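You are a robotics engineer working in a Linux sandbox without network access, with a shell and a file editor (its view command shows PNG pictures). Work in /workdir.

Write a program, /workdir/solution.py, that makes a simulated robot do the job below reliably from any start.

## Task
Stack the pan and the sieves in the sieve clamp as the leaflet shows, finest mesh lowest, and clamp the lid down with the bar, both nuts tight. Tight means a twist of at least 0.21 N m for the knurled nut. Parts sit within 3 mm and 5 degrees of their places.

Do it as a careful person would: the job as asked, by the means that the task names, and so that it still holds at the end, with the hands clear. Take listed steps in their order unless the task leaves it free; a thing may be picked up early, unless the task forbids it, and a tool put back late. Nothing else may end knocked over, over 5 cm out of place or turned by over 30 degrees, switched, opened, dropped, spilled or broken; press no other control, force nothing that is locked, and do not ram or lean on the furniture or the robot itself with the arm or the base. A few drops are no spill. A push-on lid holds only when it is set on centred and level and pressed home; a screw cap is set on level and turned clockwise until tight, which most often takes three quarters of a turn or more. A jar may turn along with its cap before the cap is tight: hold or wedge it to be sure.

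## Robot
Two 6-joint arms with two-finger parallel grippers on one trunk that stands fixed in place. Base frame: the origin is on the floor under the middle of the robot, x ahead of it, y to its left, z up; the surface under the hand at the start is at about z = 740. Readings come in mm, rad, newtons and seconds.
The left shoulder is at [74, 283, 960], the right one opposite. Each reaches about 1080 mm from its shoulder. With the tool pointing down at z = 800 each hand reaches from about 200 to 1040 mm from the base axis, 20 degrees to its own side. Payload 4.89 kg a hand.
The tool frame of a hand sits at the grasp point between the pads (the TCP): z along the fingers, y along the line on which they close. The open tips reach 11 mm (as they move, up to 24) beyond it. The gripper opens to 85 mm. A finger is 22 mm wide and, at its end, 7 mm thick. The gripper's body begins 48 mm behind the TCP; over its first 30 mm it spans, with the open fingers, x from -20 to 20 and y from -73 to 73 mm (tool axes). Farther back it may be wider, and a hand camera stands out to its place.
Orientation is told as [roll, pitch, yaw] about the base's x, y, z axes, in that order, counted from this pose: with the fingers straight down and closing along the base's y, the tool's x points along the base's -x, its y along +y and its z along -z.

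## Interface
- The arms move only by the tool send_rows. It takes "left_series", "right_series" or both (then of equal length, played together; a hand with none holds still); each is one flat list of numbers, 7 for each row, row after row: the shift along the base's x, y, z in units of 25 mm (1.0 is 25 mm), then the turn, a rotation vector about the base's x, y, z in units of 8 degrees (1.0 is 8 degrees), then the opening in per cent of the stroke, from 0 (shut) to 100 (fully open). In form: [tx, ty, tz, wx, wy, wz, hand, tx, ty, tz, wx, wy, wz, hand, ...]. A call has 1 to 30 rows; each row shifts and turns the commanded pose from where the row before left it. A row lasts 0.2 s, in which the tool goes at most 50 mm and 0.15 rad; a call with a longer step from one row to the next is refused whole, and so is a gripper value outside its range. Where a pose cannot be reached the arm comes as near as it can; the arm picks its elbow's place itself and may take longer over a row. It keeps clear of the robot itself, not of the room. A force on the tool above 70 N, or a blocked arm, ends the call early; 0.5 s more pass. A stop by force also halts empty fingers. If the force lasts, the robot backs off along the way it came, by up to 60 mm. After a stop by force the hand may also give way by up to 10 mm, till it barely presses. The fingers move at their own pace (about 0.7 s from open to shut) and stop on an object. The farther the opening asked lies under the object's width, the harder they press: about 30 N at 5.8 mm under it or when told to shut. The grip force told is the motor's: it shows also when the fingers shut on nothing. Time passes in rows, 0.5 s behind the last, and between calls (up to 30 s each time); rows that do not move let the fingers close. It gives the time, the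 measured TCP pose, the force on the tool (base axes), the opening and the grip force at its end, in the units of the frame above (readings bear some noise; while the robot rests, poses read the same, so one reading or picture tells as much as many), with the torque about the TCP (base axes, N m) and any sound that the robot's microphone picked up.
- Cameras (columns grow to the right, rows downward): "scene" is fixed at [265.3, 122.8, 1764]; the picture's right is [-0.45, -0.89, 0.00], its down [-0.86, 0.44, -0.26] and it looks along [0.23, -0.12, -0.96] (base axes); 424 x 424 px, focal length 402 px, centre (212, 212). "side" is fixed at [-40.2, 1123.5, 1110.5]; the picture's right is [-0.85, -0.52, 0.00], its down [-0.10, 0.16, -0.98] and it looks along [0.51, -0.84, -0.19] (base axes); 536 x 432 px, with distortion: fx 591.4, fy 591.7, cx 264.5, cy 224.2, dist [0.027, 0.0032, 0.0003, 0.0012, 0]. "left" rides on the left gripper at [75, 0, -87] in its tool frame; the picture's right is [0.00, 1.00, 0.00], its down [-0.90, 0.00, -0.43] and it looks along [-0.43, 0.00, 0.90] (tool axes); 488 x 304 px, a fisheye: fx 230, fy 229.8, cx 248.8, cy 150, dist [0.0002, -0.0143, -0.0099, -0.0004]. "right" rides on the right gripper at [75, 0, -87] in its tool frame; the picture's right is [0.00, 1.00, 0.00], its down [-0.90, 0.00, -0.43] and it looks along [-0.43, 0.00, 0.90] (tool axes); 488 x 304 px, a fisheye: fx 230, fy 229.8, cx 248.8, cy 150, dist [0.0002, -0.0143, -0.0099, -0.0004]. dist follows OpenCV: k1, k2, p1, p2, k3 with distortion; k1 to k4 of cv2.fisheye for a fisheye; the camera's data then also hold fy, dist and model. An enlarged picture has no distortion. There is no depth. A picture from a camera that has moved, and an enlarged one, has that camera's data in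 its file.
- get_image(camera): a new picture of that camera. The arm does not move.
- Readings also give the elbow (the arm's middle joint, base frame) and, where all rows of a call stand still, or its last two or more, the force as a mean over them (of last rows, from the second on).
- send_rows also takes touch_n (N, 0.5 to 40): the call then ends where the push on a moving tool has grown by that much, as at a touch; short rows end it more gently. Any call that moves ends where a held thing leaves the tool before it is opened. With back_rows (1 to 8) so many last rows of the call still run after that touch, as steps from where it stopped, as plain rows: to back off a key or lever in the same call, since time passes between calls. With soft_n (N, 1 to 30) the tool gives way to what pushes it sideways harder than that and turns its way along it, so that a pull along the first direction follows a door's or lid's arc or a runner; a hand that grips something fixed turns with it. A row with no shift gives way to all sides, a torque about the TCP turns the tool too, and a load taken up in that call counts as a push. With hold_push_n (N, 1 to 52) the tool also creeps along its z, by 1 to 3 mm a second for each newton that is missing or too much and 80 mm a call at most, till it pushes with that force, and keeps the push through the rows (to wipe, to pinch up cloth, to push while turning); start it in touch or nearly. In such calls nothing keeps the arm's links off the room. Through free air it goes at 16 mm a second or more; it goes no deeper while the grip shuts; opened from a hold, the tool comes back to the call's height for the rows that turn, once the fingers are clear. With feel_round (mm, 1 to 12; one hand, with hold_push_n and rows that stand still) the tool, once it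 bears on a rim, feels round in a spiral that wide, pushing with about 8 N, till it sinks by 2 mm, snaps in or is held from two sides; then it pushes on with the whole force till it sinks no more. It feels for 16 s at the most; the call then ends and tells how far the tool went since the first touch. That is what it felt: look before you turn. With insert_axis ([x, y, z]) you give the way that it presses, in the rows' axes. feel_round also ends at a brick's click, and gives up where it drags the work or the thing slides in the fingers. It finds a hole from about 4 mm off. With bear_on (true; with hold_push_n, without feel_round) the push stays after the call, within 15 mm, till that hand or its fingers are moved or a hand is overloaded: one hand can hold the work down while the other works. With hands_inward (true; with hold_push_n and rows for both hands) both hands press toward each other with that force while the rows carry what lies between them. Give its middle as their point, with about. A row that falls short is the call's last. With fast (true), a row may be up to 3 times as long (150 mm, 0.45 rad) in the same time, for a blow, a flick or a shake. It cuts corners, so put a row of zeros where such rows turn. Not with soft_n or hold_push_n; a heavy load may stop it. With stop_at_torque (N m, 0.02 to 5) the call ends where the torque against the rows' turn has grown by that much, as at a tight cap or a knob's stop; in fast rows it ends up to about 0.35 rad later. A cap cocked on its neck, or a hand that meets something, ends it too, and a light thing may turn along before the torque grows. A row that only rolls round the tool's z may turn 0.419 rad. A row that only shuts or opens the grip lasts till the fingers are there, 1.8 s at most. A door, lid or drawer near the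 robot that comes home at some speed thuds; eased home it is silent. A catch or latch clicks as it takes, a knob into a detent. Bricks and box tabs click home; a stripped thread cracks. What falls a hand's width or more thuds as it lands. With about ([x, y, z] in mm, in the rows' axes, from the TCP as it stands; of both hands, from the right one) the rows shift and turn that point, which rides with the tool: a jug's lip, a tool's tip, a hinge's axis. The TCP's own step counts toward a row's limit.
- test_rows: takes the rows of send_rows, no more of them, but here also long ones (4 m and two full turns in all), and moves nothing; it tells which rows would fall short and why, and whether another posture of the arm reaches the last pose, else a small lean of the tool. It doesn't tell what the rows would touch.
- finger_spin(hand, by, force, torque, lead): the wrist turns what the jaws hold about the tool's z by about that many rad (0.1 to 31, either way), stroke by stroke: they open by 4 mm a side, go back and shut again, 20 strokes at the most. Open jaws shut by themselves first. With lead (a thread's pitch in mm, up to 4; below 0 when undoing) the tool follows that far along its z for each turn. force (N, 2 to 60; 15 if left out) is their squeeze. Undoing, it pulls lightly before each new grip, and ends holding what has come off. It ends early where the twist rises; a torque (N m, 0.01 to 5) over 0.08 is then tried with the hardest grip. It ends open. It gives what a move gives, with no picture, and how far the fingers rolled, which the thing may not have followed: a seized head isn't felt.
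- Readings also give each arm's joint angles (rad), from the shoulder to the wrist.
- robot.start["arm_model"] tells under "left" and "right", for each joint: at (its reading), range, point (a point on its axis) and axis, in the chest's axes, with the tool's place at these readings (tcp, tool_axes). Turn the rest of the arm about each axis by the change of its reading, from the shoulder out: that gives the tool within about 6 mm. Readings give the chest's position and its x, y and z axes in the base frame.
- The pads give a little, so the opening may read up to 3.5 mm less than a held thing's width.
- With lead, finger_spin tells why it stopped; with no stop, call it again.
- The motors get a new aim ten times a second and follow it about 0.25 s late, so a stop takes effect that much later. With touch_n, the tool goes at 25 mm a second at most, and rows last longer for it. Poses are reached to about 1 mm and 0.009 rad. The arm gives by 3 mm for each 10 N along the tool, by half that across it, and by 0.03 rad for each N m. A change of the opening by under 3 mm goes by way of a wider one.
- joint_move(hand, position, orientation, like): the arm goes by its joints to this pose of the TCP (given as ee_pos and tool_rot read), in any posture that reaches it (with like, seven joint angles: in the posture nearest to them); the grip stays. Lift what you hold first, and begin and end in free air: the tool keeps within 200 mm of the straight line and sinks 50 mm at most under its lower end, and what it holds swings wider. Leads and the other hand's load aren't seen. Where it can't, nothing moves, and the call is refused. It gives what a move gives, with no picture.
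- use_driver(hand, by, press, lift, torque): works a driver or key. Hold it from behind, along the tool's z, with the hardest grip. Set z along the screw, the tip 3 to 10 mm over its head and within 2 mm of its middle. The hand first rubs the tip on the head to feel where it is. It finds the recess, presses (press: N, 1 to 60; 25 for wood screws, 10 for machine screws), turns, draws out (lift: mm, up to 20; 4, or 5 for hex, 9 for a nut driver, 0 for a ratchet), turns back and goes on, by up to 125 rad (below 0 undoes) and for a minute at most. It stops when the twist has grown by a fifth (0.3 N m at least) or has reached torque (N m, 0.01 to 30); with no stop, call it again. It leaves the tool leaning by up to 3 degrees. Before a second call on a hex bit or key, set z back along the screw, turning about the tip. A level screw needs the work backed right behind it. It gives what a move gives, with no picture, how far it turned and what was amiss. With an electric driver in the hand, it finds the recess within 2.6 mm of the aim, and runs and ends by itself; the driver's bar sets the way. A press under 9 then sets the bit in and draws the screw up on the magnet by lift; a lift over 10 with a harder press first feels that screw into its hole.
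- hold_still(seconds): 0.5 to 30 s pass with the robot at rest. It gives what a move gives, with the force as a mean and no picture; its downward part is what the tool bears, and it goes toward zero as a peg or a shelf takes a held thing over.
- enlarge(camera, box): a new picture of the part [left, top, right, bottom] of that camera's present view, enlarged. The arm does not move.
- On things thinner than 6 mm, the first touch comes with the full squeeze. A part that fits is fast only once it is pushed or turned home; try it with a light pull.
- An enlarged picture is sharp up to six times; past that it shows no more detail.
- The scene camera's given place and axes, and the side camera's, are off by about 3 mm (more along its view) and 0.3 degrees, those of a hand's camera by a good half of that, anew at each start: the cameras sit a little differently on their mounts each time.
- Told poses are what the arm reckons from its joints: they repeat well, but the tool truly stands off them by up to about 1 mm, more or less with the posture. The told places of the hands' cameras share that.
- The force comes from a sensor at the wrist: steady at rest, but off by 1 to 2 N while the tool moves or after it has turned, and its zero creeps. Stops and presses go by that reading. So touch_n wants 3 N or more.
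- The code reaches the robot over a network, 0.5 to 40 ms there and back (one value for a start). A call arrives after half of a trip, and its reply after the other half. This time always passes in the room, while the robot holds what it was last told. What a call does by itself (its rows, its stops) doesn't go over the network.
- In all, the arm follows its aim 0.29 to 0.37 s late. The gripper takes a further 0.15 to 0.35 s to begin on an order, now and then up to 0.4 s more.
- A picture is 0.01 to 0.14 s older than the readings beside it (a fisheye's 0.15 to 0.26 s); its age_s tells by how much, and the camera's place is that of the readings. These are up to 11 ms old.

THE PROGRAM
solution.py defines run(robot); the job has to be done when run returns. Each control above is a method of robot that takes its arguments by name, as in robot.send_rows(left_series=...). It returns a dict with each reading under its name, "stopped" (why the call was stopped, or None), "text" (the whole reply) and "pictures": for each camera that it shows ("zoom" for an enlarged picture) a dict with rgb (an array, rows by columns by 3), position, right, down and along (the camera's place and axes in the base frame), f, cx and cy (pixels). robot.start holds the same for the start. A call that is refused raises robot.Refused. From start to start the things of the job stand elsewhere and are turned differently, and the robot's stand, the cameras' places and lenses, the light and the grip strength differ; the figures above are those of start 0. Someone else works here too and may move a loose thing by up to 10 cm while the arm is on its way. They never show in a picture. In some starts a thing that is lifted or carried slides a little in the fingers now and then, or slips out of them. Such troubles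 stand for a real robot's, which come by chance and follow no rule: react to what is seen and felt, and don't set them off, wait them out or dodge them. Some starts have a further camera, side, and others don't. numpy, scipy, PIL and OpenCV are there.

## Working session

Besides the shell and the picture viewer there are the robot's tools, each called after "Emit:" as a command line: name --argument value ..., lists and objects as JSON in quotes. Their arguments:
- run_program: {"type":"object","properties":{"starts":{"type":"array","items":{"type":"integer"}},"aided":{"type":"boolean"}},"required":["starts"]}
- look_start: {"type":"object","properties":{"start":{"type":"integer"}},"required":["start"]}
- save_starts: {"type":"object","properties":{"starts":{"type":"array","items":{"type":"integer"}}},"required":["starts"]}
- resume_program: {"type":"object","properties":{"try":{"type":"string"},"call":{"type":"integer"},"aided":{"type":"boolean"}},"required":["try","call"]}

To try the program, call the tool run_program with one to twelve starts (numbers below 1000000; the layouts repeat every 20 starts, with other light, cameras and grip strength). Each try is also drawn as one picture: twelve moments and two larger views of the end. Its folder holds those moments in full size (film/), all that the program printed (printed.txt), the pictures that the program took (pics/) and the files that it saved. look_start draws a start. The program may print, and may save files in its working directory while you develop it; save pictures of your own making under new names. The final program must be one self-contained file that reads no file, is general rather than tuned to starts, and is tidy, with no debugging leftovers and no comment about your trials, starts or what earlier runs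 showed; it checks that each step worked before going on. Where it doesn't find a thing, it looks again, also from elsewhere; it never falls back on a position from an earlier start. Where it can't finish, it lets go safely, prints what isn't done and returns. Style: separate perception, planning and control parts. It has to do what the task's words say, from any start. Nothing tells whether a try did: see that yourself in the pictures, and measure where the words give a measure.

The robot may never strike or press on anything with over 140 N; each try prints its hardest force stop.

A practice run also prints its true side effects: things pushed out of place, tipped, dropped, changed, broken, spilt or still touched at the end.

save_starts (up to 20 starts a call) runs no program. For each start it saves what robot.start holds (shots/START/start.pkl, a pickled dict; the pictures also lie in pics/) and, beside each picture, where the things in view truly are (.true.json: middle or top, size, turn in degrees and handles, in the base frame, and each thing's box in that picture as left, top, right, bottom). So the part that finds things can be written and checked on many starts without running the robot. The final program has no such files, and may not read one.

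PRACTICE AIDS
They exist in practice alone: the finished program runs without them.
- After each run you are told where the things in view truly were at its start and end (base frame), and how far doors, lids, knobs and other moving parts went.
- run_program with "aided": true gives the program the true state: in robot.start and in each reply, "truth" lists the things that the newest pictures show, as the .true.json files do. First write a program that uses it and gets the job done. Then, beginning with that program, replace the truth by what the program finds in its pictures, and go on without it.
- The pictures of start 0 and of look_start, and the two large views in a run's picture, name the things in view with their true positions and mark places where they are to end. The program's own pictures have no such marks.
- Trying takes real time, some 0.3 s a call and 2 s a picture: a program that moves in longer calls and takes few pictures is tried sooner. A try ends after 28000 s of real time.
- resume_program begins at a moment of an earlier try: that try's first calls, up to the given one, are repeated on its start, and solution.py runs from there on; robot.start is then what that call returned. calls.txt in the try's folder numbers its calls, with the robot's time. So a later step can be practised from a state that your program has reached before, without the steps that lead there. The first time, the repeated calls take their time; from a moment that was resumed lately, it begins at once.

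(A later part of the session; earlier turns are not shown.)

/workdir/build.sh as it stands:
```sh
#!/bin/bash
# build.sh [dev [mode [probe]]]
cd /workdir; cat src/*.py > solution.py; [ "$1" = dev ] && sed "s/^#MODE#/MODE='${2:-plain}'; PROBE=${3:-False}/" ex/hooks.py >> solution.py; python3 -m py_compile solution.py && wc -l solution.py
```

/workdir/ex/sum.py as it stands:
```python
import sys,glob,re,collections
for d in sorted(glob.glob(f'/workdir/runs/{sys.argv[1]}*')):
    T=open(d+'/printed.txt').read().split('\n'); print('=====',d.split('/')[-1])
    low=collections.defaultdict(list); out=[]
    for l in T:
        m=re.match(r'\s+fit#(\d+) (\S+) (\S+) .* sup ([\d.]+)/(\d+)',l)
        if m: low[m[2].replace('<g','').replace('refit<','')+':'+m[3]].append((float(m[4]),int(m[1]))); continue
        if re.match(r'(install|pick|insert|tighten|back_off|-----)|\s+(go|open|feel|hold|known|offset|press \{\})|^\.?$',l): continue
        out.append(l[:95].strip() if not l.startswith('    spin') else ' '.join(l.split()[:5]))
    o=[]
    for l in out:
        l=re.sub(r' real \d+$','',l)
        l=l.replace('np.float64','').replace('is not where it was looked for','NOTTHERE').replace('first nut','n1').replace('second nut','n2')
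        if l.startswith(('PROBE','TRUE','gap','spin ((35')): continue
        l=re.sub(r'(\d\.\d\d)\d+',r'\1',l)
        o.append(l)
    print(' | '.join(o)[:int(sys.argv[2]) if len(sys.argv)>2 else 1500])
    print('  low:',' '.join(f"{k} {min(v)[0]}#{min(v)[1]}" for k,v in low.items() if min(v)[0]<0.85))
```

Emit:
run_program --starts '[141,142,145,147,150,151]' --aided true

```text
start 141: the program ran to its end; ended at 1075 s after 355 calls; force stops 0; side effects: none; picture: runs/021_start141/film.png
truly, at the start (base frame, mm): sieve clamp middle [536.0, -152.0, 843.0], turned -30.0 degrees; sieve pan middle [741.0, -110.0, 754.0], turned -18.0 degrees; purple sieve middle [862.0, -60.0, 754.0], turned 168.0 degrees; blue sieve middle [545.0, 264.0, 756.0], turned 66.0 degrees; green sieve middle [749.0, -328.0, 758.0], turned -117.0 degrees; yellow sieve middle [669.0, 135.0, 758.0], turned 179.0 degrees; orange sieve middle [819.0, 147.0, 758.0], turned 32.0 degrees; red sieve middle [517.0, 104.0, 754.0], turned -159.0 degrees; sieve lid middle [624.0, -4.0, 757.0], turned -177.0 degrees; clamp bar middle [838.0, -521.0, 753.0], turned 10.0 degrees; knurled nut middle [841.0, -365.0, 752.0], turned 177.0 degrees; knurled nut middle [921.0, -453.0, 751.0], turned 58.0 degrees; sieve tray middle [745.0, 170.0, 745.0], turned -90.0 degrees; sieve clamp tray middle [745.0, -380.0, 746.0], turned -90.0 degrees
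truly, at the end (base frame, mm): sieve clamp middle [536.0, -152.0, 843.0], turned -31.0 degrees; sieve pan middle [537.0, -152.0, 772.0], turned -31.0 degrees; purple sieve middle [536.0, -152.0, 794.0], turned 151.0 degrees; blue sieve middle [536.0, -152.0, 816.0], turned 149.0 degrees; green sieve middle [537.0, -152.0, 838.0], turned -31.0 degrees; yellow sieve middle [536.0, -152.0, 860.0], turned 151.0 degrees; orange sieve middle [536.0, -152.0, 882.0], turned -32.0 degrees; red sieve middle [536.0, -152.0, 904.0], turned 149.0 degrees; sieve lid middle [536.0, -152.0, 929.0], turned 152.0 degrees; clamp bar middle [536.0, -152.0, 927.0], turned -30.0 degrees; knurled nut middle [483.0, -120.0, 941.0], turned 129.0 degrees; knurled nut middle [589.0, -183.0, 941.0], turned 56.0 degrees
90 tilt 0.3 F[3.1, -1.3, -1.5] w 42.4 t 1074.5   err [ 0.4  0.8 -0.6]
Done.
END real 1545 cpu 104
                                                                                                                                                                                                                                                                                                                                                                                                                                                                                                                                                                                                                                                                                                                                                                                                                                                                                                                                                                                                                                                                                                                                                                                                                                                                                                                                                                                                                                                                                                                                                      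                                                                                                                                                                                                                                                                                                                                                                                                                                                                                                                                                                                                                                                                                                                                                                                                                                                                                                                                          .

start 142: the program ran to its end; ended at 1131 s after 377 calls; force stops 0; side effects: none; picture: runs/021_start142/film.png
truly, at the start (base frame, mm): sieve clamp middle [775.0, -102.0, 843.0], turned 109.0 degrees; sieve pan middle [518.0, -319.0, 754.0], turned 71.0 degrees; purple sieve middle [760.0, 229.0, 758.0], turned -176.0 degrees; blue sieve middle [637.0, 226.0, 758.0], turned -90.0 degrees; green sieve middle [853.0, -324.0, 758.0], turned -90.0 degrees; yellow sieve middle [555.0, -70.0, 754.0], turned -54.0 degrees; orange sieve middle [1030.0, 231.0, 754.0], turned -84.0 degrees; red sieve middle [741.0, 124.0, 758.0], turned 4.0 degrees; sieve lid middle [447.0, 65.0, 757.0], turned 76.0 degrees; clamp bar middle [732.0, -237.0, 746.0], turned 2.0 degrees; knurled nut middle [679.0, -336.0, 752.0], turned 40.0 degrees; knurled nut middle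 [870.0, -407.0, 752.0], turned 74.0 degrees; sieve tray middle [745.0, 170.0, 745.0], turned -90.0 degrees; sieve clamp tray middle [745.0, -380.0, 746.0], turned -90.0 degrees
truly, at the end (base frame, mm): sieve clamp middle [775.0, -102.0, 843.0], turned 109.0 degrees; sieve pan middle [775.0, -102.0, 772.0], turned 108.0 degrees; purple sieve middle [776.0, -101.0, 794.0], turned 109.0 degrees; blue sieve middle [775.0, -101.0, 816.0], turned -72.0 degrees; green sieve middle [775.0, -101.0, 838.0], turned -71.0 degrees; yellow sieve middle [775.0, -101.0, 860.0], turned -71.0 degrees; orange sieve middle [775.0, -101.0, 882.0], turned -71.0 degrees; red sieve middle [775.0, -101.0, 904.0], turned -71.0 degrees; sieve lid middle [775.0, -101.0, 929.0], turned 50.0 degrees; clamp bar middle [776.0, -101.0, 927.0], turned -71.0 degrees; knurled nut middle [795.0, -160.0, 941.0], turned 81.0 degrees; knurled nut middle [756.0, -43.0, 941.0], turned 25.0 degrees
w 90 tilt 0.2 F[-1.9, 1.1, 1.9] w 42.5 t 1131.0   err [-0.4 -0.5  0.9]
Done.
END real 1701 cpu 91
                                                                                                                                                                                                                                                                                                                                                                                                                                                                                                                                                                                                                                                                                                                                                                                                                                                                                                                                                                                                                                                                                                                                                                                                                                                                                                                                                                       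                                                                                                                                                                                                                                                                                                                                                                                                                                                                                                                                                                                                                                                                                                                                                                                                                                                                                                                                                                                                                                                                                                                         .

start 145: the program ran to its end; ended at 1080 s after 347 calls; force stops 0; side effects: none; picture: runs/021_start145/film.png
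truly, at the start (base frame, mm): sieve clamp middle [781.0, -70.0, 843.0], turned -9.0 degrees; sieve pan middle [614.0, -67.0, 754.0], turned -62.0 degrees; purple sieve middle [816.0, 97.0, 754.0], turned 156.0 degrees; blue sieve middle [686.0, 356.0, 758.0], turned 171.0 degrees; green sieve middle [841.0, -295.0, 758.0], turned -134.0 degrees; yellow sieve middle [656.0, 222.0, 758.0], turned 16.0 degrees; orange sieve middle [873.0, 375.0, 758.0], turned -52.0 degrees; red sieve middle [529.0, 63.0, 754.0], turned 47.0 degrees; sieve lid middle [492.0, 194.0, 757.0], turned 10.0 degrees; clamp bar middle [912.0, -404.0, 756.0], turned -160.0 degrees; knurled nut middle [678.0, -352.0, 752.0], turned 123.0 degrees; knurled nut middle [683.0, -408.0, 752.0], turned -8.0 degrees; sieve tray middle [746.0, 306.0, 745.0], turned -90.0 degrees; sieve clamp tray middle [731.0, -324.0, 746.0], turned -83.0 degrees
truly, at the end (base frame, mm): sieve clamp middle [781.0, -70.0, 843.0], turned -9.0 degrees; sieve pan middle [782.0, -70.0, 772.0], turned -9.0 degrees; purple sieve middle [782.0, -70.0, 794.0], turned 170.0 degrees; blue sieve middle [782.0, -70.0, 816.0], turned 172.0 degrees; green sieve middle [782.0, -70.0, 838.0], turned 170.0 degrees; yellow sieve middle [782.0, -71.0, 860.0], turned -8.0 degrees; orange sieve middle [782.0, -70.0, 882.0], turned -6.0 degrees; red sieve middle [781.0, -70.0, 904.0], turned -10.0 degrees; sieve lid middle [781.0, -70.0, 929.0], turned 1.0 degrees; clamp bar middle [782.0, -70.0, 927.0], turned 171.0 degrees; knurled nut middle [720.0, -61.0, 941.0], turned 89.0 degrees; knurled nut middle [843.0, -80.0, 941.0], turned 40.0 degrees
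aw 90 tilt 0.2 F[0.1, 0.5, 0.3] w 42.5 t 1080.3   err [ 0.3  0.6 -0.4]
Done.
END real 1649 cpu 78
                                                                                                                                                                                                                                                                                                                                                                                                                                                                                                                                                                                                                                                                                                                                                                                                                                                                                                                                                                                                                                                                                                                                                                                                                                                                                                                                                                                                                                                                                                                                                                                                                                                                                                                                                                                                                                                                                                                                                                                                                                                                                                                                                                                                                                                                                                                                                                                              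                                                                                                  .

start 147: the program ran to its end; ended at 1016 s after 339 calls; force stops 0; side effects: none; picture: runs/021_start147/film.png
truly, at the start (base frame, mm): sieve clamp middle [662.0, -91.0, 843.0], turned -171.0 degrees; sieve pan middle [665.0, -269.0, 758.0], turned 149.0 degrees; purple sieve middle [806.0, 149.0, 758.0], turned 171.0 degrees; blue sieve middle [645.0, 275.0, 758.0], turned 116.0 degrees; green sieve middle [440.0, -112.0, 754.0], turned 73.0 degrees; yellow sieve middle [695.0, 164.0, 758.0], turned -90.0 degrees; orange sieve middle [775.0, 303.0, 758.0], turned -17.0 degrees; red sieve middle [587.0, 164.0, 758.0], turned -90.0 degrees; sieve lid middle [394.0, 239.0, 757.0], turned -167.0 degrees; clamp bar middle [867.0, -483.0, 746.0], turned 173.0 degrees; knurled nut middle [571.0, -411.0, 752.0], turned 171.0 degrees; knurled nut middle [908.0, -342.0, 748.0], turned 60.0 degrees; sieve tray middle [695.0, 220.0, 745.0], turned -90.0 degrees; sieve clamp tray middle [695.0, -330.0, 746.0], turned -90.0 degrees
truly, at the end (base frame, mm): sieve clamp middle [662.0, -91.0, 843.0], turned -171.0 degrees; sieve pan middle [662.0, -91.0, 772.0], turned -172.0 degrees; purple sieve middle [662.0, -92.0, 794.0], turned -170.0 degrees; blue sieve middle [662.0, -92.0, 816.0], turned -172.0 degrees; green sieve middle [662.0, -92.0, 838.0], turned 9.0 degrees; yellow sieve middle [662.0, -92.0, 860.0], turned -172.0 degrees; orange sieve middle [661.0, -91.0, 882.0], turned 7.0 degrees; red sieve middle [662.0, -92.0, 904.0], turned 10.0 degrees; sieve lid middle [662.0, -92.0, 929.0], turned 157.0 degrees; clamp bar middle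 [662.0, -92.0, 927.0], turned -171.0 degrees; knurled nut middle [723.0, -82.0, 941.0], turned -108.0 degrees; knurled nut middle [601.0, -101.0, 941.0], turned -2.0 degrees
aw 90 tilt 0.1 F[1.0, 0.4, 1.4] w 42.4 t 1016.3   err [ 0.7 -0.3  0.5]
Done.
END real 1543 cpu 99
                                                                                                                                                                                                                                                                                                                                                                                                                                                                                                                                                                                                                                                                                                                                                                                                                                                                                                                                                                                                                                                                                                                                                                                                                                                                                                                                                                                                                                                                                                                                                                                                                                                                                                                                                                                                                                                                                                                                                                                                                                                                                                                                                                                                               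                                                                                                                                                                                                                                                                                 .

start 150: the program ran to its end; ended at 1081 s after 357 calls; force stops 0; side effects: none; picture: runs/021_start150/film.png
truly, at the start (base frame, mm): sieve clamp middle [775.0, -6.0, 843.0], turned 72.0 degrees; sieve pan middle [544.0, -36.0, 754.0], turned 82.0 degrees; purple sieve middle [725.0, 205.0, 758.0], turned 11.0 degrees; blue sieve middle [554.0, 356.0, 758.0], turned -94.0 degrees; green sieve middle [717.0, -218.0, 758.0], turned -55.0 degrees; yellow sieve middle [522.0, 67.0, 754.0], turned -96.0 degrees; orange sieve middle [787.0, 339.0, 758.0], turned 40.0 degrees; red sieve middle [547.0, 244.0, 758.0], turned -94.0 degrees; sieve lid middle [662.0, 349.0, 761.0], turned -94.0 degrees; clamp bar middle [615.0, -332.0, 750.0], turned 26.0 degrees; knurled nut middle [417.0, -304.0, 748.0], turned 146.0 degrees; knurled nut middle [828.0, -202.0, 752.0], turned -164.0 degrees; sieve tray middle [658.0, 293.0, 745.0], turned -94.0 degrees; sieve clamp tray middle [695.0, -280.0, 746.0], turned -90.0 degrees
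truly, at the end (base frame, mm): sieve clamp middle [775.0, -6.0, 843.0], turned 72.0 degrees; sieve pan middle [776.0, -6.0, 772.0], turned 69.0 degrees; purple sieve middle [776.0, -6.0, 794.0], turned -108.0 degrees; blue sieve middle [775.0, -6.0, 816.0], turned -109.0 degrees; green sieve middle [774.0, -6.0, 838.0], turned -108.0 degrees; yellow sieve middle [774.0, -6.0, 860.0], turned -110.0 degrees; orange sieve middle [775.0, -5.0, 882.0], turned 71.0 degrees; red sieve middle [775.0, -6.0, 904.0], turned -109.0 degrees; sieve lid middle [776.0, -6.0, 929.0], turned -112.0 degrees; clamp bar middle [775.0, -7.0, 927.0], turned 72.0 degrees; knurled nut middle [794.0, 53.0, 941.0], turned -167.0 degrees; knurled nut middle [755.0, -65.0, 941.0], turned 140.0 degrees
-90 tilt 0.2 F[-1.0, 1.5, -1.1] w 42.0 t 1080.9   err [ 0.4 -0.8  0.5]
Done.
END real 1628 cpu 89
                                                                                                                                                                                                                                                                                                                                                                                                                                                                                                                                                                                                                                                                                                                                                                                                                                                                                                                                                                                                                                                                                                                                                                                                                                                                                                                                                                                                                                                                                                                                                                         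                                                                                                                                                                                                                                                                                                                                                                                                                                                                                                                                                                                                                                                                                                                                                                                                                                                                                                                       .

start 151: the program ran to its end; ended at 1050 s after 344 calls; force stops 0; side effects: none; picture: runs/021_start151/film.png
truly, at the start (base frame, mm): sieve clamp middle [703.0, -17.0, 843.0], turned -22.0 degrees; sieve pan middle [344.0, -153.0, 754.0], turned -89.0 degrees; purple sieve middle [754.0, 186.0, 758.0], turned -65.0 degrees; blue sieve middle [537.0, 326.0, 758.0], turned -90.0 degrees; green sieve middle [662.0, -295.0, 758.0], turned 52.0 degrees; yellow sieve middle [645.0, 214.0, 758.0], turned -90.0 degrees; orange sieve middle [498.0, 11.0, 754.0], turned 44.0 degrees; red sieve middle [537.0, 214.0, 758.0], turned -90.0 degrees; sieve lid middle [645.0, 326.0, 761.0], turned -90.0 degrees; clamp bar middle [566.0, -336.0, 757.0], turned -79.0 degrees; knurled nut middle [526.0, -147.0, 750.0], turned 22.0 degrees; knurled nut middle [754.0, -358.0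, 752.0], turned 16.0 degrees; sieve clamp tray middle [645.0, -280.0, 746.0], turned -90.0 degrees; sieve tray middle [645.0, 270.0, 745.0], turned -90.0 degrees
truly, at the end (base frame, mm): sieve clamp middle [703.0, -17.0, 843.0], turned -22.0 degrees; sieve pan middle [703.0, -17.0, 772.0], turned -22.0 degrees; purple sieve middle [703.0, -17.0, 794.0], turned 157.0 degrees; blue sieve middle [702.0, -16.0, 816.0], turned -23.0 degrees; green sieve middle [703.0, -17.0, 838.0], turned 157.0 degrees; yellow sieve middle [703.0, -17.0, 860.0], turned 157.0 degrees; orange sieve middle [702.0, -17.0, 882.0], turned -23.0 degrees; red sieve middle [702.0, -17.0, 904.0], turned 158.0 degrees; sieve lid middle [703.0, -16.0, 929.0], turned -111.0 degrees; clamp bar middle [704.0, -17.0, 927.0], turned -22.0 degrees; knurled nut middle [645.0, 6.0, 941.0], turned -61.0 degrees; knurled nut middle [760.0, -40.0, 941.0], turned 85.0 degrees; sieve clamp tray middle [645.0, -280.0, 746.0], turned -90.0 degrees
aw 90 tilt 0.2 F[1.4, 0.3, 0.7] w 42.1 t 1050.2   err [ 0.2  0.  -1.1]
Done.
END real 1582 cpu 99
                                                                                                                                                                                                                                                                                                                                                                                                                                                                                                                                                                                                                                                                                                                                                                                                                                                                                                                                                                                                                                                                                                                                                                                                                                                                                                                          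                                                                                                                                                                                                                                                                                                                                                                                                                                                                                                                                                                                                                                                                                                                                                                                                                                                                                                                                                                                                                                                                                                                                                                      .
```

```bash
cd /workdir && python3 ex/sum.py 021 1800; grep -h PROBE runs/021*/printed.txt | cut -c1-420
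```

```text
===== 021_start141
survey | red sieve: the red sieve NOTTHERE | survey | set_aside right | spin (35.18,) (35.18, False) r | spin (35.18,) (35.18, False) r | spin ((4.48), 0.25) (3.64, True) | twist 0.4 True (0.36, 0.08, 6, 'stopped in row 4 (right hand): the torque grew by the amoun | spin ((4.29), 0.25) (1.36, True) | twist 0.4 True (0.42, -0.14, 59, 'stopped in row 27 (right hand): the torque grew by the am | spin ((1.16), 0.25) (0.34, True) | twist 0.4 True (0.37, -0.2, 2, 'stopped in row 3 (right hand): the torque grew by the amoun | spin ((2.03), 0.25) (0.0, True) | twist 0.4 True (0.46, -0.15, 5, 'stopped in row 4 (right hand): the torque grew by the amou | Done. | END real 1545 cpu 104 | 
  low: hover:SIEVE 0.28#52 check_clamp:CLAMP+ 0.74#92 sight<sight_seat:SIEVE 0.79#17 sight<check_clamp:ROD_TIP_IN_BAR 0.82#85
===== 021_start142
survey | set_aside left | set_aside left | drag bar | spin (35.18,) (35.18, False) r | spin (35.18,) (35.18, False) r | spin ((5.53), 0.25) (3.43, True) | twist 0.4 True (0.4, 0.0, 45, 'stopped in row 21 (right hand): the torque grew by the amoun | spin ((6.09), 0.25) (3.54, True) | twist 0.4 True (0.34, -0.15, 36, 'stopped in row 18 (right hand): the torque grew by the am | spin ((3.07), 0.25) (0.17, True) | twist 0.4 False (0.41, 0.07, 68, None, 20.5) | twist 0.4 False (0.42, 0.01, 69, None, 20.4) | twist 0.35 True (0.37, -0.03, 45, 'stopped in row 21 (right hand): the torque grew by the a | spin ((2.22), 0.25) (0.17, True) | twist 0.4 False (0.41, 0.1, 68, None, 21.3) | twist 0.4 False (0.41, 0.09, 69, None, 20.4) | twist 0.35 True (0.35, -0.06, 48, 'stopped in row 22 (right hand): the torque grew by the a | Done. | END real 1701 cpu 91 | 
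  low: sight<sight_seat:SIEVE 0.83#20 sight<check_clamp:ROD_TIP_IN_BAR 0.73#94
===== 021_start145
survey | spin (35.18,) (35.18, False) r | spin (35.18,) (35.18, False) r | spin ((7.54), 0.25) (3.36, True) | twist 0.4 False (0.41, 0.27, 68, None, 21.8) | twist 0.4 False (0.41, 0.2, 68, None, 22.1) | twist 0.35 True (0.33, -0.09, 41, 'stopped in row 20 (right hand): the torque grew by the a | spin ((8.42), 0.25) (2.98, True) | twist 0.4 False (0.37, -0.01, 69, None, 21.9) | twist 0.4 False (0.41, 0.12, 68, None, 21.6) | twist 0.35 True (0.34, -0.12, 19, 'stopped in row 10 (right hand): the torque grew by the a | spin ((5.90), 0.25) (0.85, True) | twist 0.4 False (0.44, 0.21, 68, None, 21.5) | twist 0.4 True (0.41, -0.05, 42, 'stopped in row 19 (right hand): the torque grew by the am | spin ((2.75), 0.25) (0.01, True) | twist 0.4 True (0.35, -0.12, 25, 'stopped in row 12 (right hand): the torque grew by the am | Done. | END real 1649 cpu 78 | 
  low: check_clamp:CLAMP+ 0.75#86 inspect:LID 0.84#59 measure_hold:LID 0.82#61
===== 021_start147
survey | blue sieve: the blue sieve NOTTHERE | survey | spin (35.18,) (35.18, False) r | spin (35.18,) (35.18, False) r | spin ((6.85), 0.25) (3.73, True) | twist 0.4 True (0.42, -0.1, 12, 'stopped in row 6 (right hand): the torque grew by the amou | spin ((9.82), 0.25) (2.46, True) | twist 0.4 True (0.38, -0.16, 27, 'stopped in row 13 (right hand): the torque grew by the am | spin ((3.74), 0.25) (2.46, True) | twist 0.4 True (0.41, -0.18, 12, 'stopped in row 7 (right hand): the torque grew by the amo | spin ((6.23), 0.25) (0.0, True) | twist 0.4 True (0.36, -0.14, 35, 'stopped in row 16 (right hand): the torque grew by the am | Done. | END real 1543 cpu 99 | 
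  low: hover:SIEVE 0.3#20 sight<sight_seat:CLAMP 0.8#9 sight<check_clamp:ROD_TIP_IN_BAR 0.3#82
===== 021_start150
survey | set_aside right | set_aside right | spin (35.18,) (35.18, False) l | spin (35.18,) (35.18, False) r | spin ((9.86), 0.25) (3.57, True) | twist 0.4 True (0.47, 0.07, 50, 'stopped in row 23 (right hand): the torque grew by the amo | spin ((7.97), 0.25) (1.72, True) | twist 0.4 True (0.45, -0.24, 22, 'stopped in row 12 (left hand): the torque grew by the amo | spin ((4.44), 0.25) (0.12, True) | twist 0.4 True (0.48, -0.15, 7, 'stopped in row 4 (left hand): the torque grew by the amoun | spin ((5.58), 0.25) (0.0, True) | twist 0.4 True (0.38, -0.26, 23, 'stopped in row 12 (left hand): the torque grew by the amo | Done. | END real 1628 cpu 89 | 
  low: check_clamp:CLAMP+ 0.78#73 inspect:LID 0.84#59
===== 021_start151
survey | blue sieve: the blue sieve NOTTHERE | survey | spin (35.18,) (35.18, False) r | spin (35.18,) (35.18, False) r | spin ((9.11), 0.25) (3.43, True) | twist 0.4 True (0.46, -0.06, 18, 'stopped in row 9 (right hand): the torque grew by the amo | spin ((4.65), 0.25) (1.85, True) | twist 0.4 True (0.42, -0.22, 33, 'stopped in row 17 (right hand): the torque grew by the am | spin ((5.00), 0.25) (0.14, True) | twist 0.4 True (0.43, -0.09, 18, 'stopped in row 10 (right hand): the torque grew by the am | spin ((4.35), 0.25) (0.0, True) | twist 0.4 True (0.49, -0.09, 10, 'stopped in row 6 (right hand): the torque grew by the amo | Done. | END real 1582 cpu 99 | 
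  low: hover:SIEVE 0.3#20 check_clamp:CLAMP+ 0.75#65 sight<sight_seat:CLAMP 0.82#9 sight<sight_seat:SIEVE 0.78#28 measure_hold:LID 0.82#64
PROBE first nut -1 42.0 [0.0, -0.08, 0.13, 0.27, 0.45, 0.54, 0.45, 0.21] [([536.0, -152.0, 843.0], -31.0, 0), ([483.0, -120.0, 941.0], 129.0, 0), ([589.0, -183.0, 941.0], 57.0, 0)] -> [([536.0, -152.0, 843.0], -31.0, 0), ([483.0, -120.0, 941.0], 129.0, 0), ([589.0, -183.0, 941.0], 54.0, 0)]
PROBE second nut -1 41.5 [0.01, 0.08, 0.42, 0.37, 0.33, 0.25, 0.14, 0.05] [([536.0, -152.0, 843.0], -31.0, 0), ([483.0, -120.0, 941.0], 129.0, 0), ([589.0, -183.0, 941.0], 54.0, 0)] -> [([536.0, -152.0, 843.0], -31.0, 0), ([483.0, -120.0, 941.0], 129.0, 0), ([589.0, -183.0, 941.0], 54.0, 0)]
PROBE first nut 1 41.3 [0.0, -0.08, -0.4, -0.47, -0.4, -0.36, -0.18, -0.17] [([536.0, -152.0, 843.0], -31.0, 0), ([483.0, -120.0, 941.0], 129.0, 0), ([589.0, -183.0, 941.0], 54.0, 0)] -> [([536.0, -152.0, 843.0], -31.0, 0), ([483.0, -120.0, 941.0], 129.0, 0), ([589.0, -183.0, 941.0], 56.0, 0)]
PROBE first nut -1 20.4 [0.03, 0.01, 0.22, 0.21, 0.19, 0.17, 0.1, 0.04] [([775.0, -102.0, 843.0], 109.0, 0), ([795.0, -160.0, 941.0], 73.0, 0), ([756.0, -43.0, 941.0], 25.0, 0)] -> [([775.0, -102.0, 843.0], 109.0, 0), ([795.0, -160.0, 941.0], 72.0, 0), ([756.0, -43.0, 941.0], 25.0, 0)]
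PROBE second nut -1 21.1 [0.03, 0.01, 0.09, 0.04, 0.05, 0.2, 0.32, 0.28] [([775.0, -102.0, 843.0], 109.0, 0), ([795.0, -160.0, 941.0], 72.0, 0), ([756.0, -43.0, 941.0], 25.0, 0)] -> [([775.0, -102.0, 843.0], 109.0, 0), ([795.0, -160.0, 941.0], 72.0, 0), ([756.0, -43.0, 941.0], 25.0, 0)]
PROBE first nut 1 20.9 [0.03, 0.03, -0.03, 0.03, 0.03, -0.16, -0.26, -0.2] [([775.0, -102.0, 843.0], 109.0, 0), ([795.0, -160.0, 941.0], 72.0, 0), ([756.0, -43.0, 941.0], 25.0, 0)] -> [([775.0, -102.0, 843.0], 109.0, 0), ([795.0, -160.0, 941.0], 81.0, 0), ([756.0, -43.0, 941.0], 25.0, 0)]
PROBE first nut -1 22.2 [0.01, 0.02, 0.11, 0.09, 0.08, 0.13, 0.34, 0.27] [([781.0, -70.0, 843.0], -9.0, 0), ([720.0, -61.0, 941.0], 89.0, 0), ([843.0, -80.0, 941.0], 41.0, 0)] -> [([781.0, -70.0, 843.0], -9.0, 0), ([720.0, -61.0, 941.0], 89.0, 0), ([843.0, -80.0, 941.0], 39.0, 0)]
PROBE second nut -1 21.4 [0.02, 0.04, 0.25, 0.22, 0.21, 0.17, 0.02, 0.05] [([781.0, -70.0, 843.0], -9.0, 0), ([720.0, -61.0, 941.0], 89.0, 0), ([843.0, -80.0, 941.0], 39.0, 0)] -> [([781.0, -70.0, 843.0], -9.0, 0), ([720.0, -61.0, 941.0], 89.0, 0), ([843.0, -80.0, 941.0], 39.0, 0)]
PROBE first nut 1 21.7 [-0.01, -0.02, -0.12, -0.13, -0.13, -0.1, -0.05, -0.2] [([781.0, -70.0, 843.0], -9.0, 0), ([720.0, -61.0, 941.0], 89.0, 0), ([843.0, -80.0, 941.0], 39.0, 0)] -> [([781.0, -70.0, 843.0], -9.0, 0), ([720.0, -61.0, 941.0], 89.0, 0), ([843.0, -80.0, 941.0], 40.0, 0)]
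PROBE first nut -1 22.7 [0.03, 0.04, 0.3, 0.28, 0.3, 0.21, 0.17, 0.06] [([662.0, -91.0, 843.0], -171.0, 0), ([723.0, -82.0, 941.0], -117.0, 0), ([601.0, -101.0, 941.0], -2.0, 0)] -> [([662.0, -91.0, 843.0], -171.0, 0), ([723.0, -82.0, 941.0], -118.0, 0), ([601.0, -101.0, 941.0], -2.0, 0)]
PROBE second nut -1 23.3 [0.04, 0.11, 0.4, 0.33, 0.33, 0.31, 0.25, 0.19] [([662.0, -91.0, 843.0], -171.0, 0), ([723.0, -82.0, 941.0], -118.0, 0), ([601.0, -101.0, 941.0], -2.0, 0)] -> [([662.0, -91.0, 843.0], -171.0, 0), ([723.0, -82.0, 941.0], -118.0, 0), ([601.0, -101.0, 941.0], -2.0, 0)]
PROBE first nut 1 23.4 [0.04, 0.08, -0.05, -0.03, -0.05, -0.21, -0.27, -0.2] [([662.0, -91.0, 843.0], -171.0, 0), ([723.0, -82.0, 941.0], -118.0, 0), ([601.0, -101.0, 941.0], -2.0, 0)] -> [([662.0, -91.0, 843.0], -171.0, 0), ([723.0, -82.0, 941.0], -108.0, 0), ([601.0, -101.0, 941.0], -2.0, 0)]
PROBE first nut -1 26.9 [-0.03, -0.02, 0.21, 0.19, 0.16, 0.11, 0.08, 0.3] [([775.0, -6.0, 843.0], 72.0, 0), ([794.0, 53.0, 941.0], -169.0, 0), ([755.0, -65.0, 941.0], 140.0, 0)] -> [([775.0, -6.0, 843.0], 72.0, 0), ([794.0, 53.0, 941.0], -170.0, 0), ([755.0, -65.0, 941.0], 140.0, 0)]
PROBE second nut -1 27.1 [-0.03, -0.1, 0.08, 0.04, 0.16, 0.34, 0.39, 0.27] [([775.0, -6.0, 843.0], 72.0, 0), ([794.0, 53.0, 941.0], -170.0, 0), ([755.0, -65.0, 941.0], 140.0, 0)] -> [([775.0, -6.0, 843.0], 72.0, 0), ([794.0, 53.0, 941.0], -170.0, 0), ([755.0, -65.0, 941.0], 140.0, 0)]
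PROBE first nut 1 26.5 [-0.03, -0.05, -0.23, -0.2, -0.2, -0.14, -0.24, -0.38] [([775.0, -6.0, 843.0], 72.0, 0), ([794.0, 53.0, 941.0], -170.0, 0), ([755.0, -65.0, 941.0], 140.0, 0)] -> [([775.0, -6.0, 843.0], 72.0, 0), ([794.0, 53.0, 941.0], -167.0, 0), ([755.0, -65.0, 941.0], 140.0, 0)]
PROBE first nut -1 42.5 [-0.04, -0.1, 0.08, 0.02, 0.06, 0.28, 0.43, 0.46] [([703.0, -17.0, 843.0], -22.0, 0), ([645.0, 6.0, 941.0], -61.0, 0), ([760.0, -40.0, 941.0], 90.0, 0)] -> [([703.0, -17.0, 843.0], -22.0, 0), ([645.0, 6.0, 941.0], -61.0, 0), ([760.0, -40.0, 941.0], 84.0, 0)]
PROBE second nut -1 41.9 [-0.01, -0.09, 0.12, 0.11, -0.14, 0.18, 0.52, 0.39] [([703.0, -17.0, 843.0], -22.0, 0), ([645.0, 6.0, 941.0], -61.0, 0), ([760.0, -40.0, 941.0], 84.0, 0)] -> [([703.0, -17.0, 843.0], -22.0, 0), ([645.0, 6.0, 941.0], -61.0, 0), ([760.0, -40.0, 941.0], 84.0, 0)]
PROBE first nut 1 41.7 [-0.01, -0.03, -0.29, -0.28, -0.25, -0.17, -0.03, -0.32] [([703.0, -17.0, 843.0], -22.0, 0), ([645.0, 6.0, 941.0], -61.0, 0), ([760.0, -40.0, 941.0], 84.0, 0)] -> [([703.0, -17.0, 843.0], -22.0, 0), ([645.0, 6.0, 941.0], -61.0, 0), ([760.0, -40.0, 941.0], 85.0, 0)]
```

```bash
cd /workdir && cp -r src v/src_021 && ./build.sh dev drop
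```

```text
1813 solution.py
```

Emit:
run_program --starts '[148,149,154,155,156,157]'

```text
start 148: the program ran to its end; ended at 962 s after 470 calls; force stops 0; side effects: none; picture: runs/022_start148/film.png
truly, at the start (base frame, mm): sieve clamp middle [599.0, -47.0, 843.0], turned -141.0 degrees; sieve pan middle [721.0, -326.0, 758.0], turned -13.0 degrees; purple sieve middle [782.0, 69.0, 756.0], turned 60.0 degrees; blue sieve middle [561.0, 276.0, 758.0], turned -88.0 degrees; green sieve middle [771.0, -138.0, 754.0], turned -112.0 degrees; yellow sieve middle [793.0, 187.0, 758.0], turned -2.0 degrees; orange sieve middle [777.0, 283.0, 758.0], turned -88.0 degrees; red sieve middle [546.0, 164.0, 758.0], turned -112.0 degrees; sieve lid middle [664.0, 223.0, 761.0], turned -114.0 degrees; clamp bar middle [587.0, -354.0, 757.0], turned -74.0 degrees; knurled nut middle [679.0, -187.0, 748.0], turned -115.0 degrees; knurled nut middle [817.0, -418.0, 752.0], turned 143.0 degrees; sieve clamp tray middle [675.0, -335.0, 746.0], turned -91.0 degrees; sieve tray middle [671.0, 224.0, 745.0], turned -88.0 degrees
truly, at the end (base frame, mm): sieve clamp middle [599.0, -47.0, 843.0], turned -141.0 degrees; sieve pan middle [599.0, -47.0, 772.0], turned 38.0 degrees; purple sieve middle [600.0, -47.0, 794.0], turned 40.0 degrees; blue sieve middle [600.0, -47.0, 816.0], turned -142.0 degrees; green sieve middle [599.0, -47.0, 838.0], turned -141.0 degrees; yellow sieve middle [599.0, -47.0, 859.0], turned -141.0 degrees; orange sieve middle [600.0, -47.0, 881.0], turned -140.0 degrees; red sieve middle [599.0, -47.0, 903.0], turned -141.0 degrees; sieve lid middle [599.0, -46.0, 928.0], turned -75.0 degrees; clamp bar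 middle [599.0, -48.0, 926.0], turned 39.0 degrees; knurled nut middle [647.0, -8.0, 949.0], turned -164.0 degrees; knurled nut middle [422.0, -37.0, 748.0], turned 170.0 degrees
s not in the clamp; the first nut is not tight; the second nut is not tight
END real 1042 cpu 205
                                                                                                                                                                                                                                                                                                                                                                                                                                                                                                                                                                                                                                                                                                                                                                                                                                                                                                                                                                                                                                                                                                                                                                                                                                                                                                                                                                                                                                                                                                                                                                                                                                                                                                                                                                                                                                                                                                                                                                                                                                                                                                                                                                                                           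                                                                                                                                                                                                                                                                                     .

start 149: the program ran to its end; ended at 504 s after 211 calls; force stops 0; side effects: none; picture: runs/022_start149/film.png
truly, at the start (base frame, mm): sieve clamp middle [532.0, 52.0, 843.0], turned 56.0 degrees; sieve pan middle [765.0, -180.0, 758.0], turned 127.0 degrees; purple sieve middle [813.0, 242.0, 758.0], turned 154.0 degrees; blue sieve middle [630.0, 391.0, 758.0], turned 66.0 degrees; green sieve middle [762.0, -300.0, 758.0], turned -35.0 degrees; yellow sieve middle [695.0, 264.0, 758.0], turned -90.0 degrees; orange sieve middle [809.0, 393.0, 758.0], turned -131.0 degrees; red sieve middle [587.0, 264.0, 758.0], turned -90.0 degrees; sieve lid middle [452.0, 347.0, 757.0], turned -80.0 degrees; clamp bar middle [534.0, -292.0, 757.0], turned -24.0 degrees; knurled nut middle [734.0, -396.0, 748.0], turned 106.0 degrees; knurled nut middle [816.0, -43.0, 748.0], turned 46.0 degrees; sieve tray middle [695.0, 320.0, 745.0], turned -90.0 degrees; sieve clamp tray middle [695.0, -230.0, 746.0], turned -90.0 degrees
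truly, at the end (base frame, mm): sieve clamp middle [532.0, 52.0, 843.0], turned 56.0 degrees; sieve pan middle [532.0, 53.0, 772.0], turned -123.0 degrees; purple sieve middle [533.0, 53.0, 794.0], turned 58.0 degrees; blue sieve middle [534.0, 54.0, 816.0], turned 56.0 degrees; green sieve middle [534.0, 54.0, 838.0], turned 56.0 degrees; yellow sieve middle [533.0, 55.0, 860.0], turned -125.0 degrees; orange sieve middle [703.0, 8.0, 754.0], turned 71.0 degrees; red sieve middle [532.0, 54.0, 884.0], turned -126.0 degrees; sieve lid middle [452.0, 347.0, 757.0], turned -80.0 degrees; clamp bar middle [534.0, -292.0, 757.0], turned -24.0 degrees; knurled nut middle [734.0, -396.0, 748.0], turned 106.0 degrees; knurled nut middle [816.0, -43.0, 748.0], turned 46.0 degrees
is not in the clamp; the first nut is not tight; the second nut is not tight
END real 662 cpu 109
                                                                                                                                                                                                                                                                                                                                                                                                                                                                                                                                                                                                                                                                                                                                                                                                                                                                                                                                                                                                                                                                                                                                                                                                                                                                                                                                                                                                                                                                                                                                                                           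                                                                                                                                                                                                                                                                                                                                                                                                                                                                                                                                                                                                                                                                                                                                                                                                                                                                                                                     .

start 154: the program ran to its end; ended at 1423 s after 493 calls; force stops 0; side effects: none; picture: runs/022_start154/film.png
truly, at the start (base frame, mm): sieve clamp middle [580.0, -98.0, 843.0], turned -143.0 degrees; sieve pan middle [772.0, -134.0, 754.0], turned -102.0 degrees; purple sieve middle [586.0, 55.0, 754.0], turned 179.0 degrees; blue sieve middle [573.0, 304.0, 758.0], turned -92.0 degrees; green sieve middle [742.0, 4.0, 754.0], turned 176.0 degrees; yellow sieve middle [680.0, 162.0, 758.0], turned 129.0 degrees; orange sieve middle [788.0, 297.0, 758.0], turned -92.0 degrees; red sieve middle [569.0, 192.0, 758.0], turned -92.0 degrees; sieve lid middle [681.0, 300.0, 761.0], turned -92.0 degrees; clamp bar middle [531.0, -289.0, 757.0], turned -94.0 degrees; knurled nut middle [638.0, -384.0, 752.0], turned 139.0 degrees; knurled nut middle [645.0, -440.0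, 753.0], turned -31.0 degrees; sieve tray middle [679.0, 244.0, 745.0], turned -92.0 degrees; sieve clamp tray middle [695.0, -330.0, 746.0], turned -90.0 degrees; sieve stack leaflet middle [976.0, 36.0, 873.0], turned -89.0 degrees
truly, at the end (base frame, mm): sieve clamp middle [580.0, -98.0, 843.0], turned -143.0 degrees; sieve pan middle [580.0, -98.0, 772.0], turned -144.0 degrees; purple sieve middle [580.0, -99.0, 794.0], turned -144.0 degrees; blue sieve middle [580.0, -99.0, 816.0], turned -144.0 degrees; green sieve middle [580.0, -98.0, 838.0], turned -144.0 degrees; yellow sieve middle [580.0, -98.0, 860.0], turned -142.0 degrees; orange sieve middle [580.0, -98.0, 882.0], turned -144.0 degrees; red sieve middle [580.0, -98.0, 904.0], turned -144.0 degrees; sieve lid middle [581.0, -98.0, 929.0], turned 41.0 degrees; clamp bar middle [580.0, -97.0, 927.0], turned 37.0 degrees; knurled nut middle [629.0, -61.0, 941.0], turned -180.0 degrees; knurled nut middle [530.0, -135.0, 941.0], turned 149.0 degrees
-90 tilt 0.1 F[-0.8, 0.9, 0.8] w 44.0 t 1423.5   err [-0.7  0.6 -0.3]
Done.
END real 1655 cpu 175
                                                                                                                                                                                                                                                                                                                                                                                                                                                                                                                                                                                                                                                                                                                                                                                                                                                                                                                                                                                                                                                                                                                                                                                                                                                                                                              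                                                                                                                                                                                                                                                                                                                                                                                                                                                                                                                                                                                                                                                                                                                                                                                                                                                                                                                                                                                                                                                                                                                                                                                  .

start 155: the program ran to its end; ended at 1112 s after 391 calls; force stops 0; side effects: none; picture: runs/022_start155/film.png
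truly, at the start (base frame, mm): sieve clamp middle [775.0, -137.0, 843.0], turned 73.0 degrees; sieve pan middle [667.0, -347.0, 758.0], turned -54.0 degrees; purple sieve middle [803.0, 64.0, 758.0], turned -90.0 degrees; blue sieve middle [538.0, -134.0, 754.0], turned 10.0 degrees; green sieve middle [799.0, -419.0, 758.0], turned -143.0 degrees; yellow sieve middle [581.0, 201.0, 758.0], turned -28.0 degrees; orange sieve middle [803.0, 176.0, 758.0], turned -90.0 degrees; red sieve middle [661.0, 47.0, 758.0], turned -86.0 degrees; sieve lid middle [695.0, 176.0, 761.0], turned -90.0 degrees; clamp bar middle [412.0, -168.0, 746.0], turned 125.0 degrees; knurled nut middle [511.0, -476.0, 750.0], turned -84.0 degrees; knurled nut middle [625.0, -528.0, 752.0], turned -110.0 degrees; sieve tray middle [695.0, 120.0, 745.0], turned -90.0 degrees; sieve clamp tray middle [689.0, -426.0, 746.0], turned -90.0 degrees
truly, at the end (base frame, mm): sieve clamp middle [775.0, -137.0, 843.0], turned 73.0 degrees; sieve pan middle [775.0, -137.0, 772.0], turned -108.0 degrees; purple sieve middle [775.0, -136.0, 794.0], turned -108.0 degrees; blue sieve middle [774.0, -137.0, 816.0], turned 71.0 degrees; green sieve middle [775.0, -137.0, 838.0], turned -109.0 degrees; yellow sieve middle [776.0, -137.0, 860.0], turned -108.0 degrees; orange sieve middle [775.0, -137.0, 882.0], turned -108.0 degrees; red sieve middle [775.0, -137.0, 904.0], turned -110.0 degrees; sieve lid middle [776.0, -137.0, 929.0], turned -157.0 degrees; clamp bar middle [775.0, -137.0, 927.0], turned -107.0 degrees; knurled nut middle [794.0, -78.0, 941.0], turned 43.0 degrees; knurled nut middle [756.0, -196.0, 941.0], turned 63.0 degrees
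90 tilt 0.1 F[0.2, -0.8, -0.3] w 45.6 t 1112.4   err [-0.3  0.3 -0.7]
Done.
END real 1459 cpu 139
                                                                                                                                                                                                                                                                                                                                                                                                                                                                                                                                                                                                                                                                                                                                                                                                                                                                                                                                                                                                                                                                                                                                                                                                                                                                                                                                                                                                                                                                                                                                                                                                                                                                                                                                                                                                                                                                                                                                                                                                                                                                                                                                                                                                                                                                                                                                                                                              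                                                                                                  .

start 156: the program ran to its end; ended at 821 s after 375 calls; force stops 0; side effects: none; picture: runs/022_start156/film.png
truly, at the start (base frame, mm): sieve clamp middle [684.0, -178.0, 843.0], turned -95.0 degrees; sieve pan middle [785.0, -408.0, 758.0], turned -7.0 degrees; purple sieve middle [772.0, 48.0, 758.0], turned 150.0 degrees; blue sieve middle [781.0, 273.0, 754.0], turned -112.0 degrees; green sieve middle [623.0, -474.0, 758.0], turned 93.0 degrees; yellow sieve middle [562.0, 76.0, 758.0], turned -139.0 degrees; orange sieve middle [891.0, 166.0, 756.0], turned -23.0 degrees; red sieve middle [546.0, -146.0, 754.0], turned 124.0 degrees; sieve lid middle [690.0, 173.0, 761.0], turned -94.0 degrees; clamp bar middle [454.0, -386.0, 753.0], turned -38.0 degrees; knurled nut middle [794.0, -241.0, 748.0], turned -82.0 degrees; knurled nut middle [695.0, -510.0, 752.0], turned 15.0 degrees; sieve tray middle [686.0, 117.0, 745.0], turned -94.0 degrees; sieve clamp tray middle [658.0, -435.0, 746.0], turned -92.0 degrees; sieve stack leaflet middle [975.0, -142.0, 873.0], turned -89.0 degrees
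truly, at the end (base frame, mm): sieve clamp middle [684.0, -178.0, 843.0], turned -95.0 degrees; sieve pan middle [683.0, -177.0, 772.0], turned -96.0 degrees; purple sieve middle [683.0, -178.0, 794.0], turned 84.0 degrees; blue sieve middle [684.0, -177.0, 816.0], turned -95.0 degrees; green sieve middle [684.0, -177.0, 838.0], turned 86.0 degrees; yellow sieve middle [684.0, -177.0, 859.0], turned -96.0 degrees; orange sieve middle [684.0, -178.0, 881.0], turned -94.0 degrees; red sieve middle [683.0, -177.0, 903.0], turned 85.0 degrees; sieve lid middle [684.0, -177.0, 928.0], turned -99.0 degrees; clamp bar middle [655.0, -177.0, 926.0], turned 84.0 degrees; knurled nut middle [794.0, -241.0, 748.0], turned -82.0 degrees; knurled nut middle [695.0, -510.0, 752.0], turned 15.0 degrees
is not in the clamp; the first nut is not tight; the second nut is not tight
END real 846 cpu 185
                                                                                                                                                                                                                                                                                                                                                                                                                                                                                                                                                                                                                                                                                                                                                                                                                                                                                                                                                                                                                                                                                                                                                                                                                                                                                                                                                                                                                                                                                                                                                          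                                                                                                                                                                                                                                                                                                                                                                                                                                                                                                                                                                                                                                                                                                                                                                                                                                                                                                                                      .

start 157: the program ran to its end; ended at 1657 s after 556 calls; force stops 0; side effects: none; picture: runs/022_start157/film.png
truly, at the start (base frame, mm): sieve clamp middle [665.0, -80.0, 843.0], turned 13.0 degrees; sieve pan middle [471.0, -122.0, 754.0], turned -75.0 degrees; purple sieve middle [735.0, 199.0, 758.0], turned -67.0 degrees; blue sieve middle [479.0, 21.0, 754.0], turned -85.0 degrees; green sieve middle [759.0, -411.0, 758.0], turned 29.0 degrees; yellow sieve middle [727.0, 71.0, 756.0], turned 32.0 degrees; orange sieve middle [740.0, 308.0, 758.0], turned -176.0 degrees; red sieve middle [520.0, 174.0, 758.0], turned -90.0 degrees; sieve lid middle [527.0, 279.0, 761.0], turned 135.0 degrees; clamp bar middle [505.0, -357.0, 759.0], turned 28.0 degrees; knurled nut middle [792.0, -245.0, 752.0], turned 85.0 degrees; knurled nut middle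 [367.0, -259.0, 748.0], turned -89.0 degrees; sieve clamp tray middle [642.0, -327.0, 746.0], turned -93.0 degrees; sieve tray middle [628.0, 230.0, 745.0], turned -90.0 degrees; sieve stack leaflet middle [925.0, -55.0, 873.0], turned -90.0 degrees
truly, at the end (base frame, mm): sieve clamp middle [665.0, -80.0, 843.0], turned 13.0 degrees; sieve pan middle [665.0, -80.0, 772.0], turned 12.0 degrees; purple sieve middle [665.0, -80.0, 794.0], turned 13.0 degrees; blue sieve middle [665.0, -81.0, 816.0], turned -168.0 degrees; green sieve middle [665.0, -81.0, 838.0], turned 12.0 degrees; yellow sieve middle [665.0, -80.0, 860.0], turned -167.0 degrees; orange sieve middle [665.0, -80.0, 882.0], turned -167.0 degrees; red sieve middle [664.0, -80.0, 904.0], turned -166.0 degrees; sieve lid middle [664.0, -80.0, 929.0], turned 24.0 degrees; clamp bar middle [664.0, -80.0, 927.0], turned 13.0 degrees; knurled nut middle [725.0, -66.0, 941.0], turned -36.0 degrees; knurled nut middle [604.0, -94.0, 941.0], turned -140.0 degrees; sieve clamp tray middle [642.0, -327.0, 746.0], turned -93.0 degrees
 yaw 90 tilt 0.2 F[1.1, 0.1, 1.2] w 44.0 t 1656.7   err [0.2 0.6 0.5]
Done.
END real 1872 cpu 216
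                                                                                                                                                                                                                                                                                                                                                                                                                                                                                                                                                                                                                                                                                                                                                                                                                                                                                                                                                                                                                                                                                                                                                                                                                                                                                                                                                                                                                                                                                                                                                                                                                                                                                                                                                                                                                                                                                                                                                                                                                                                                                                                                                                                                                                                                                                                                                                                                                                                                                                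.
```

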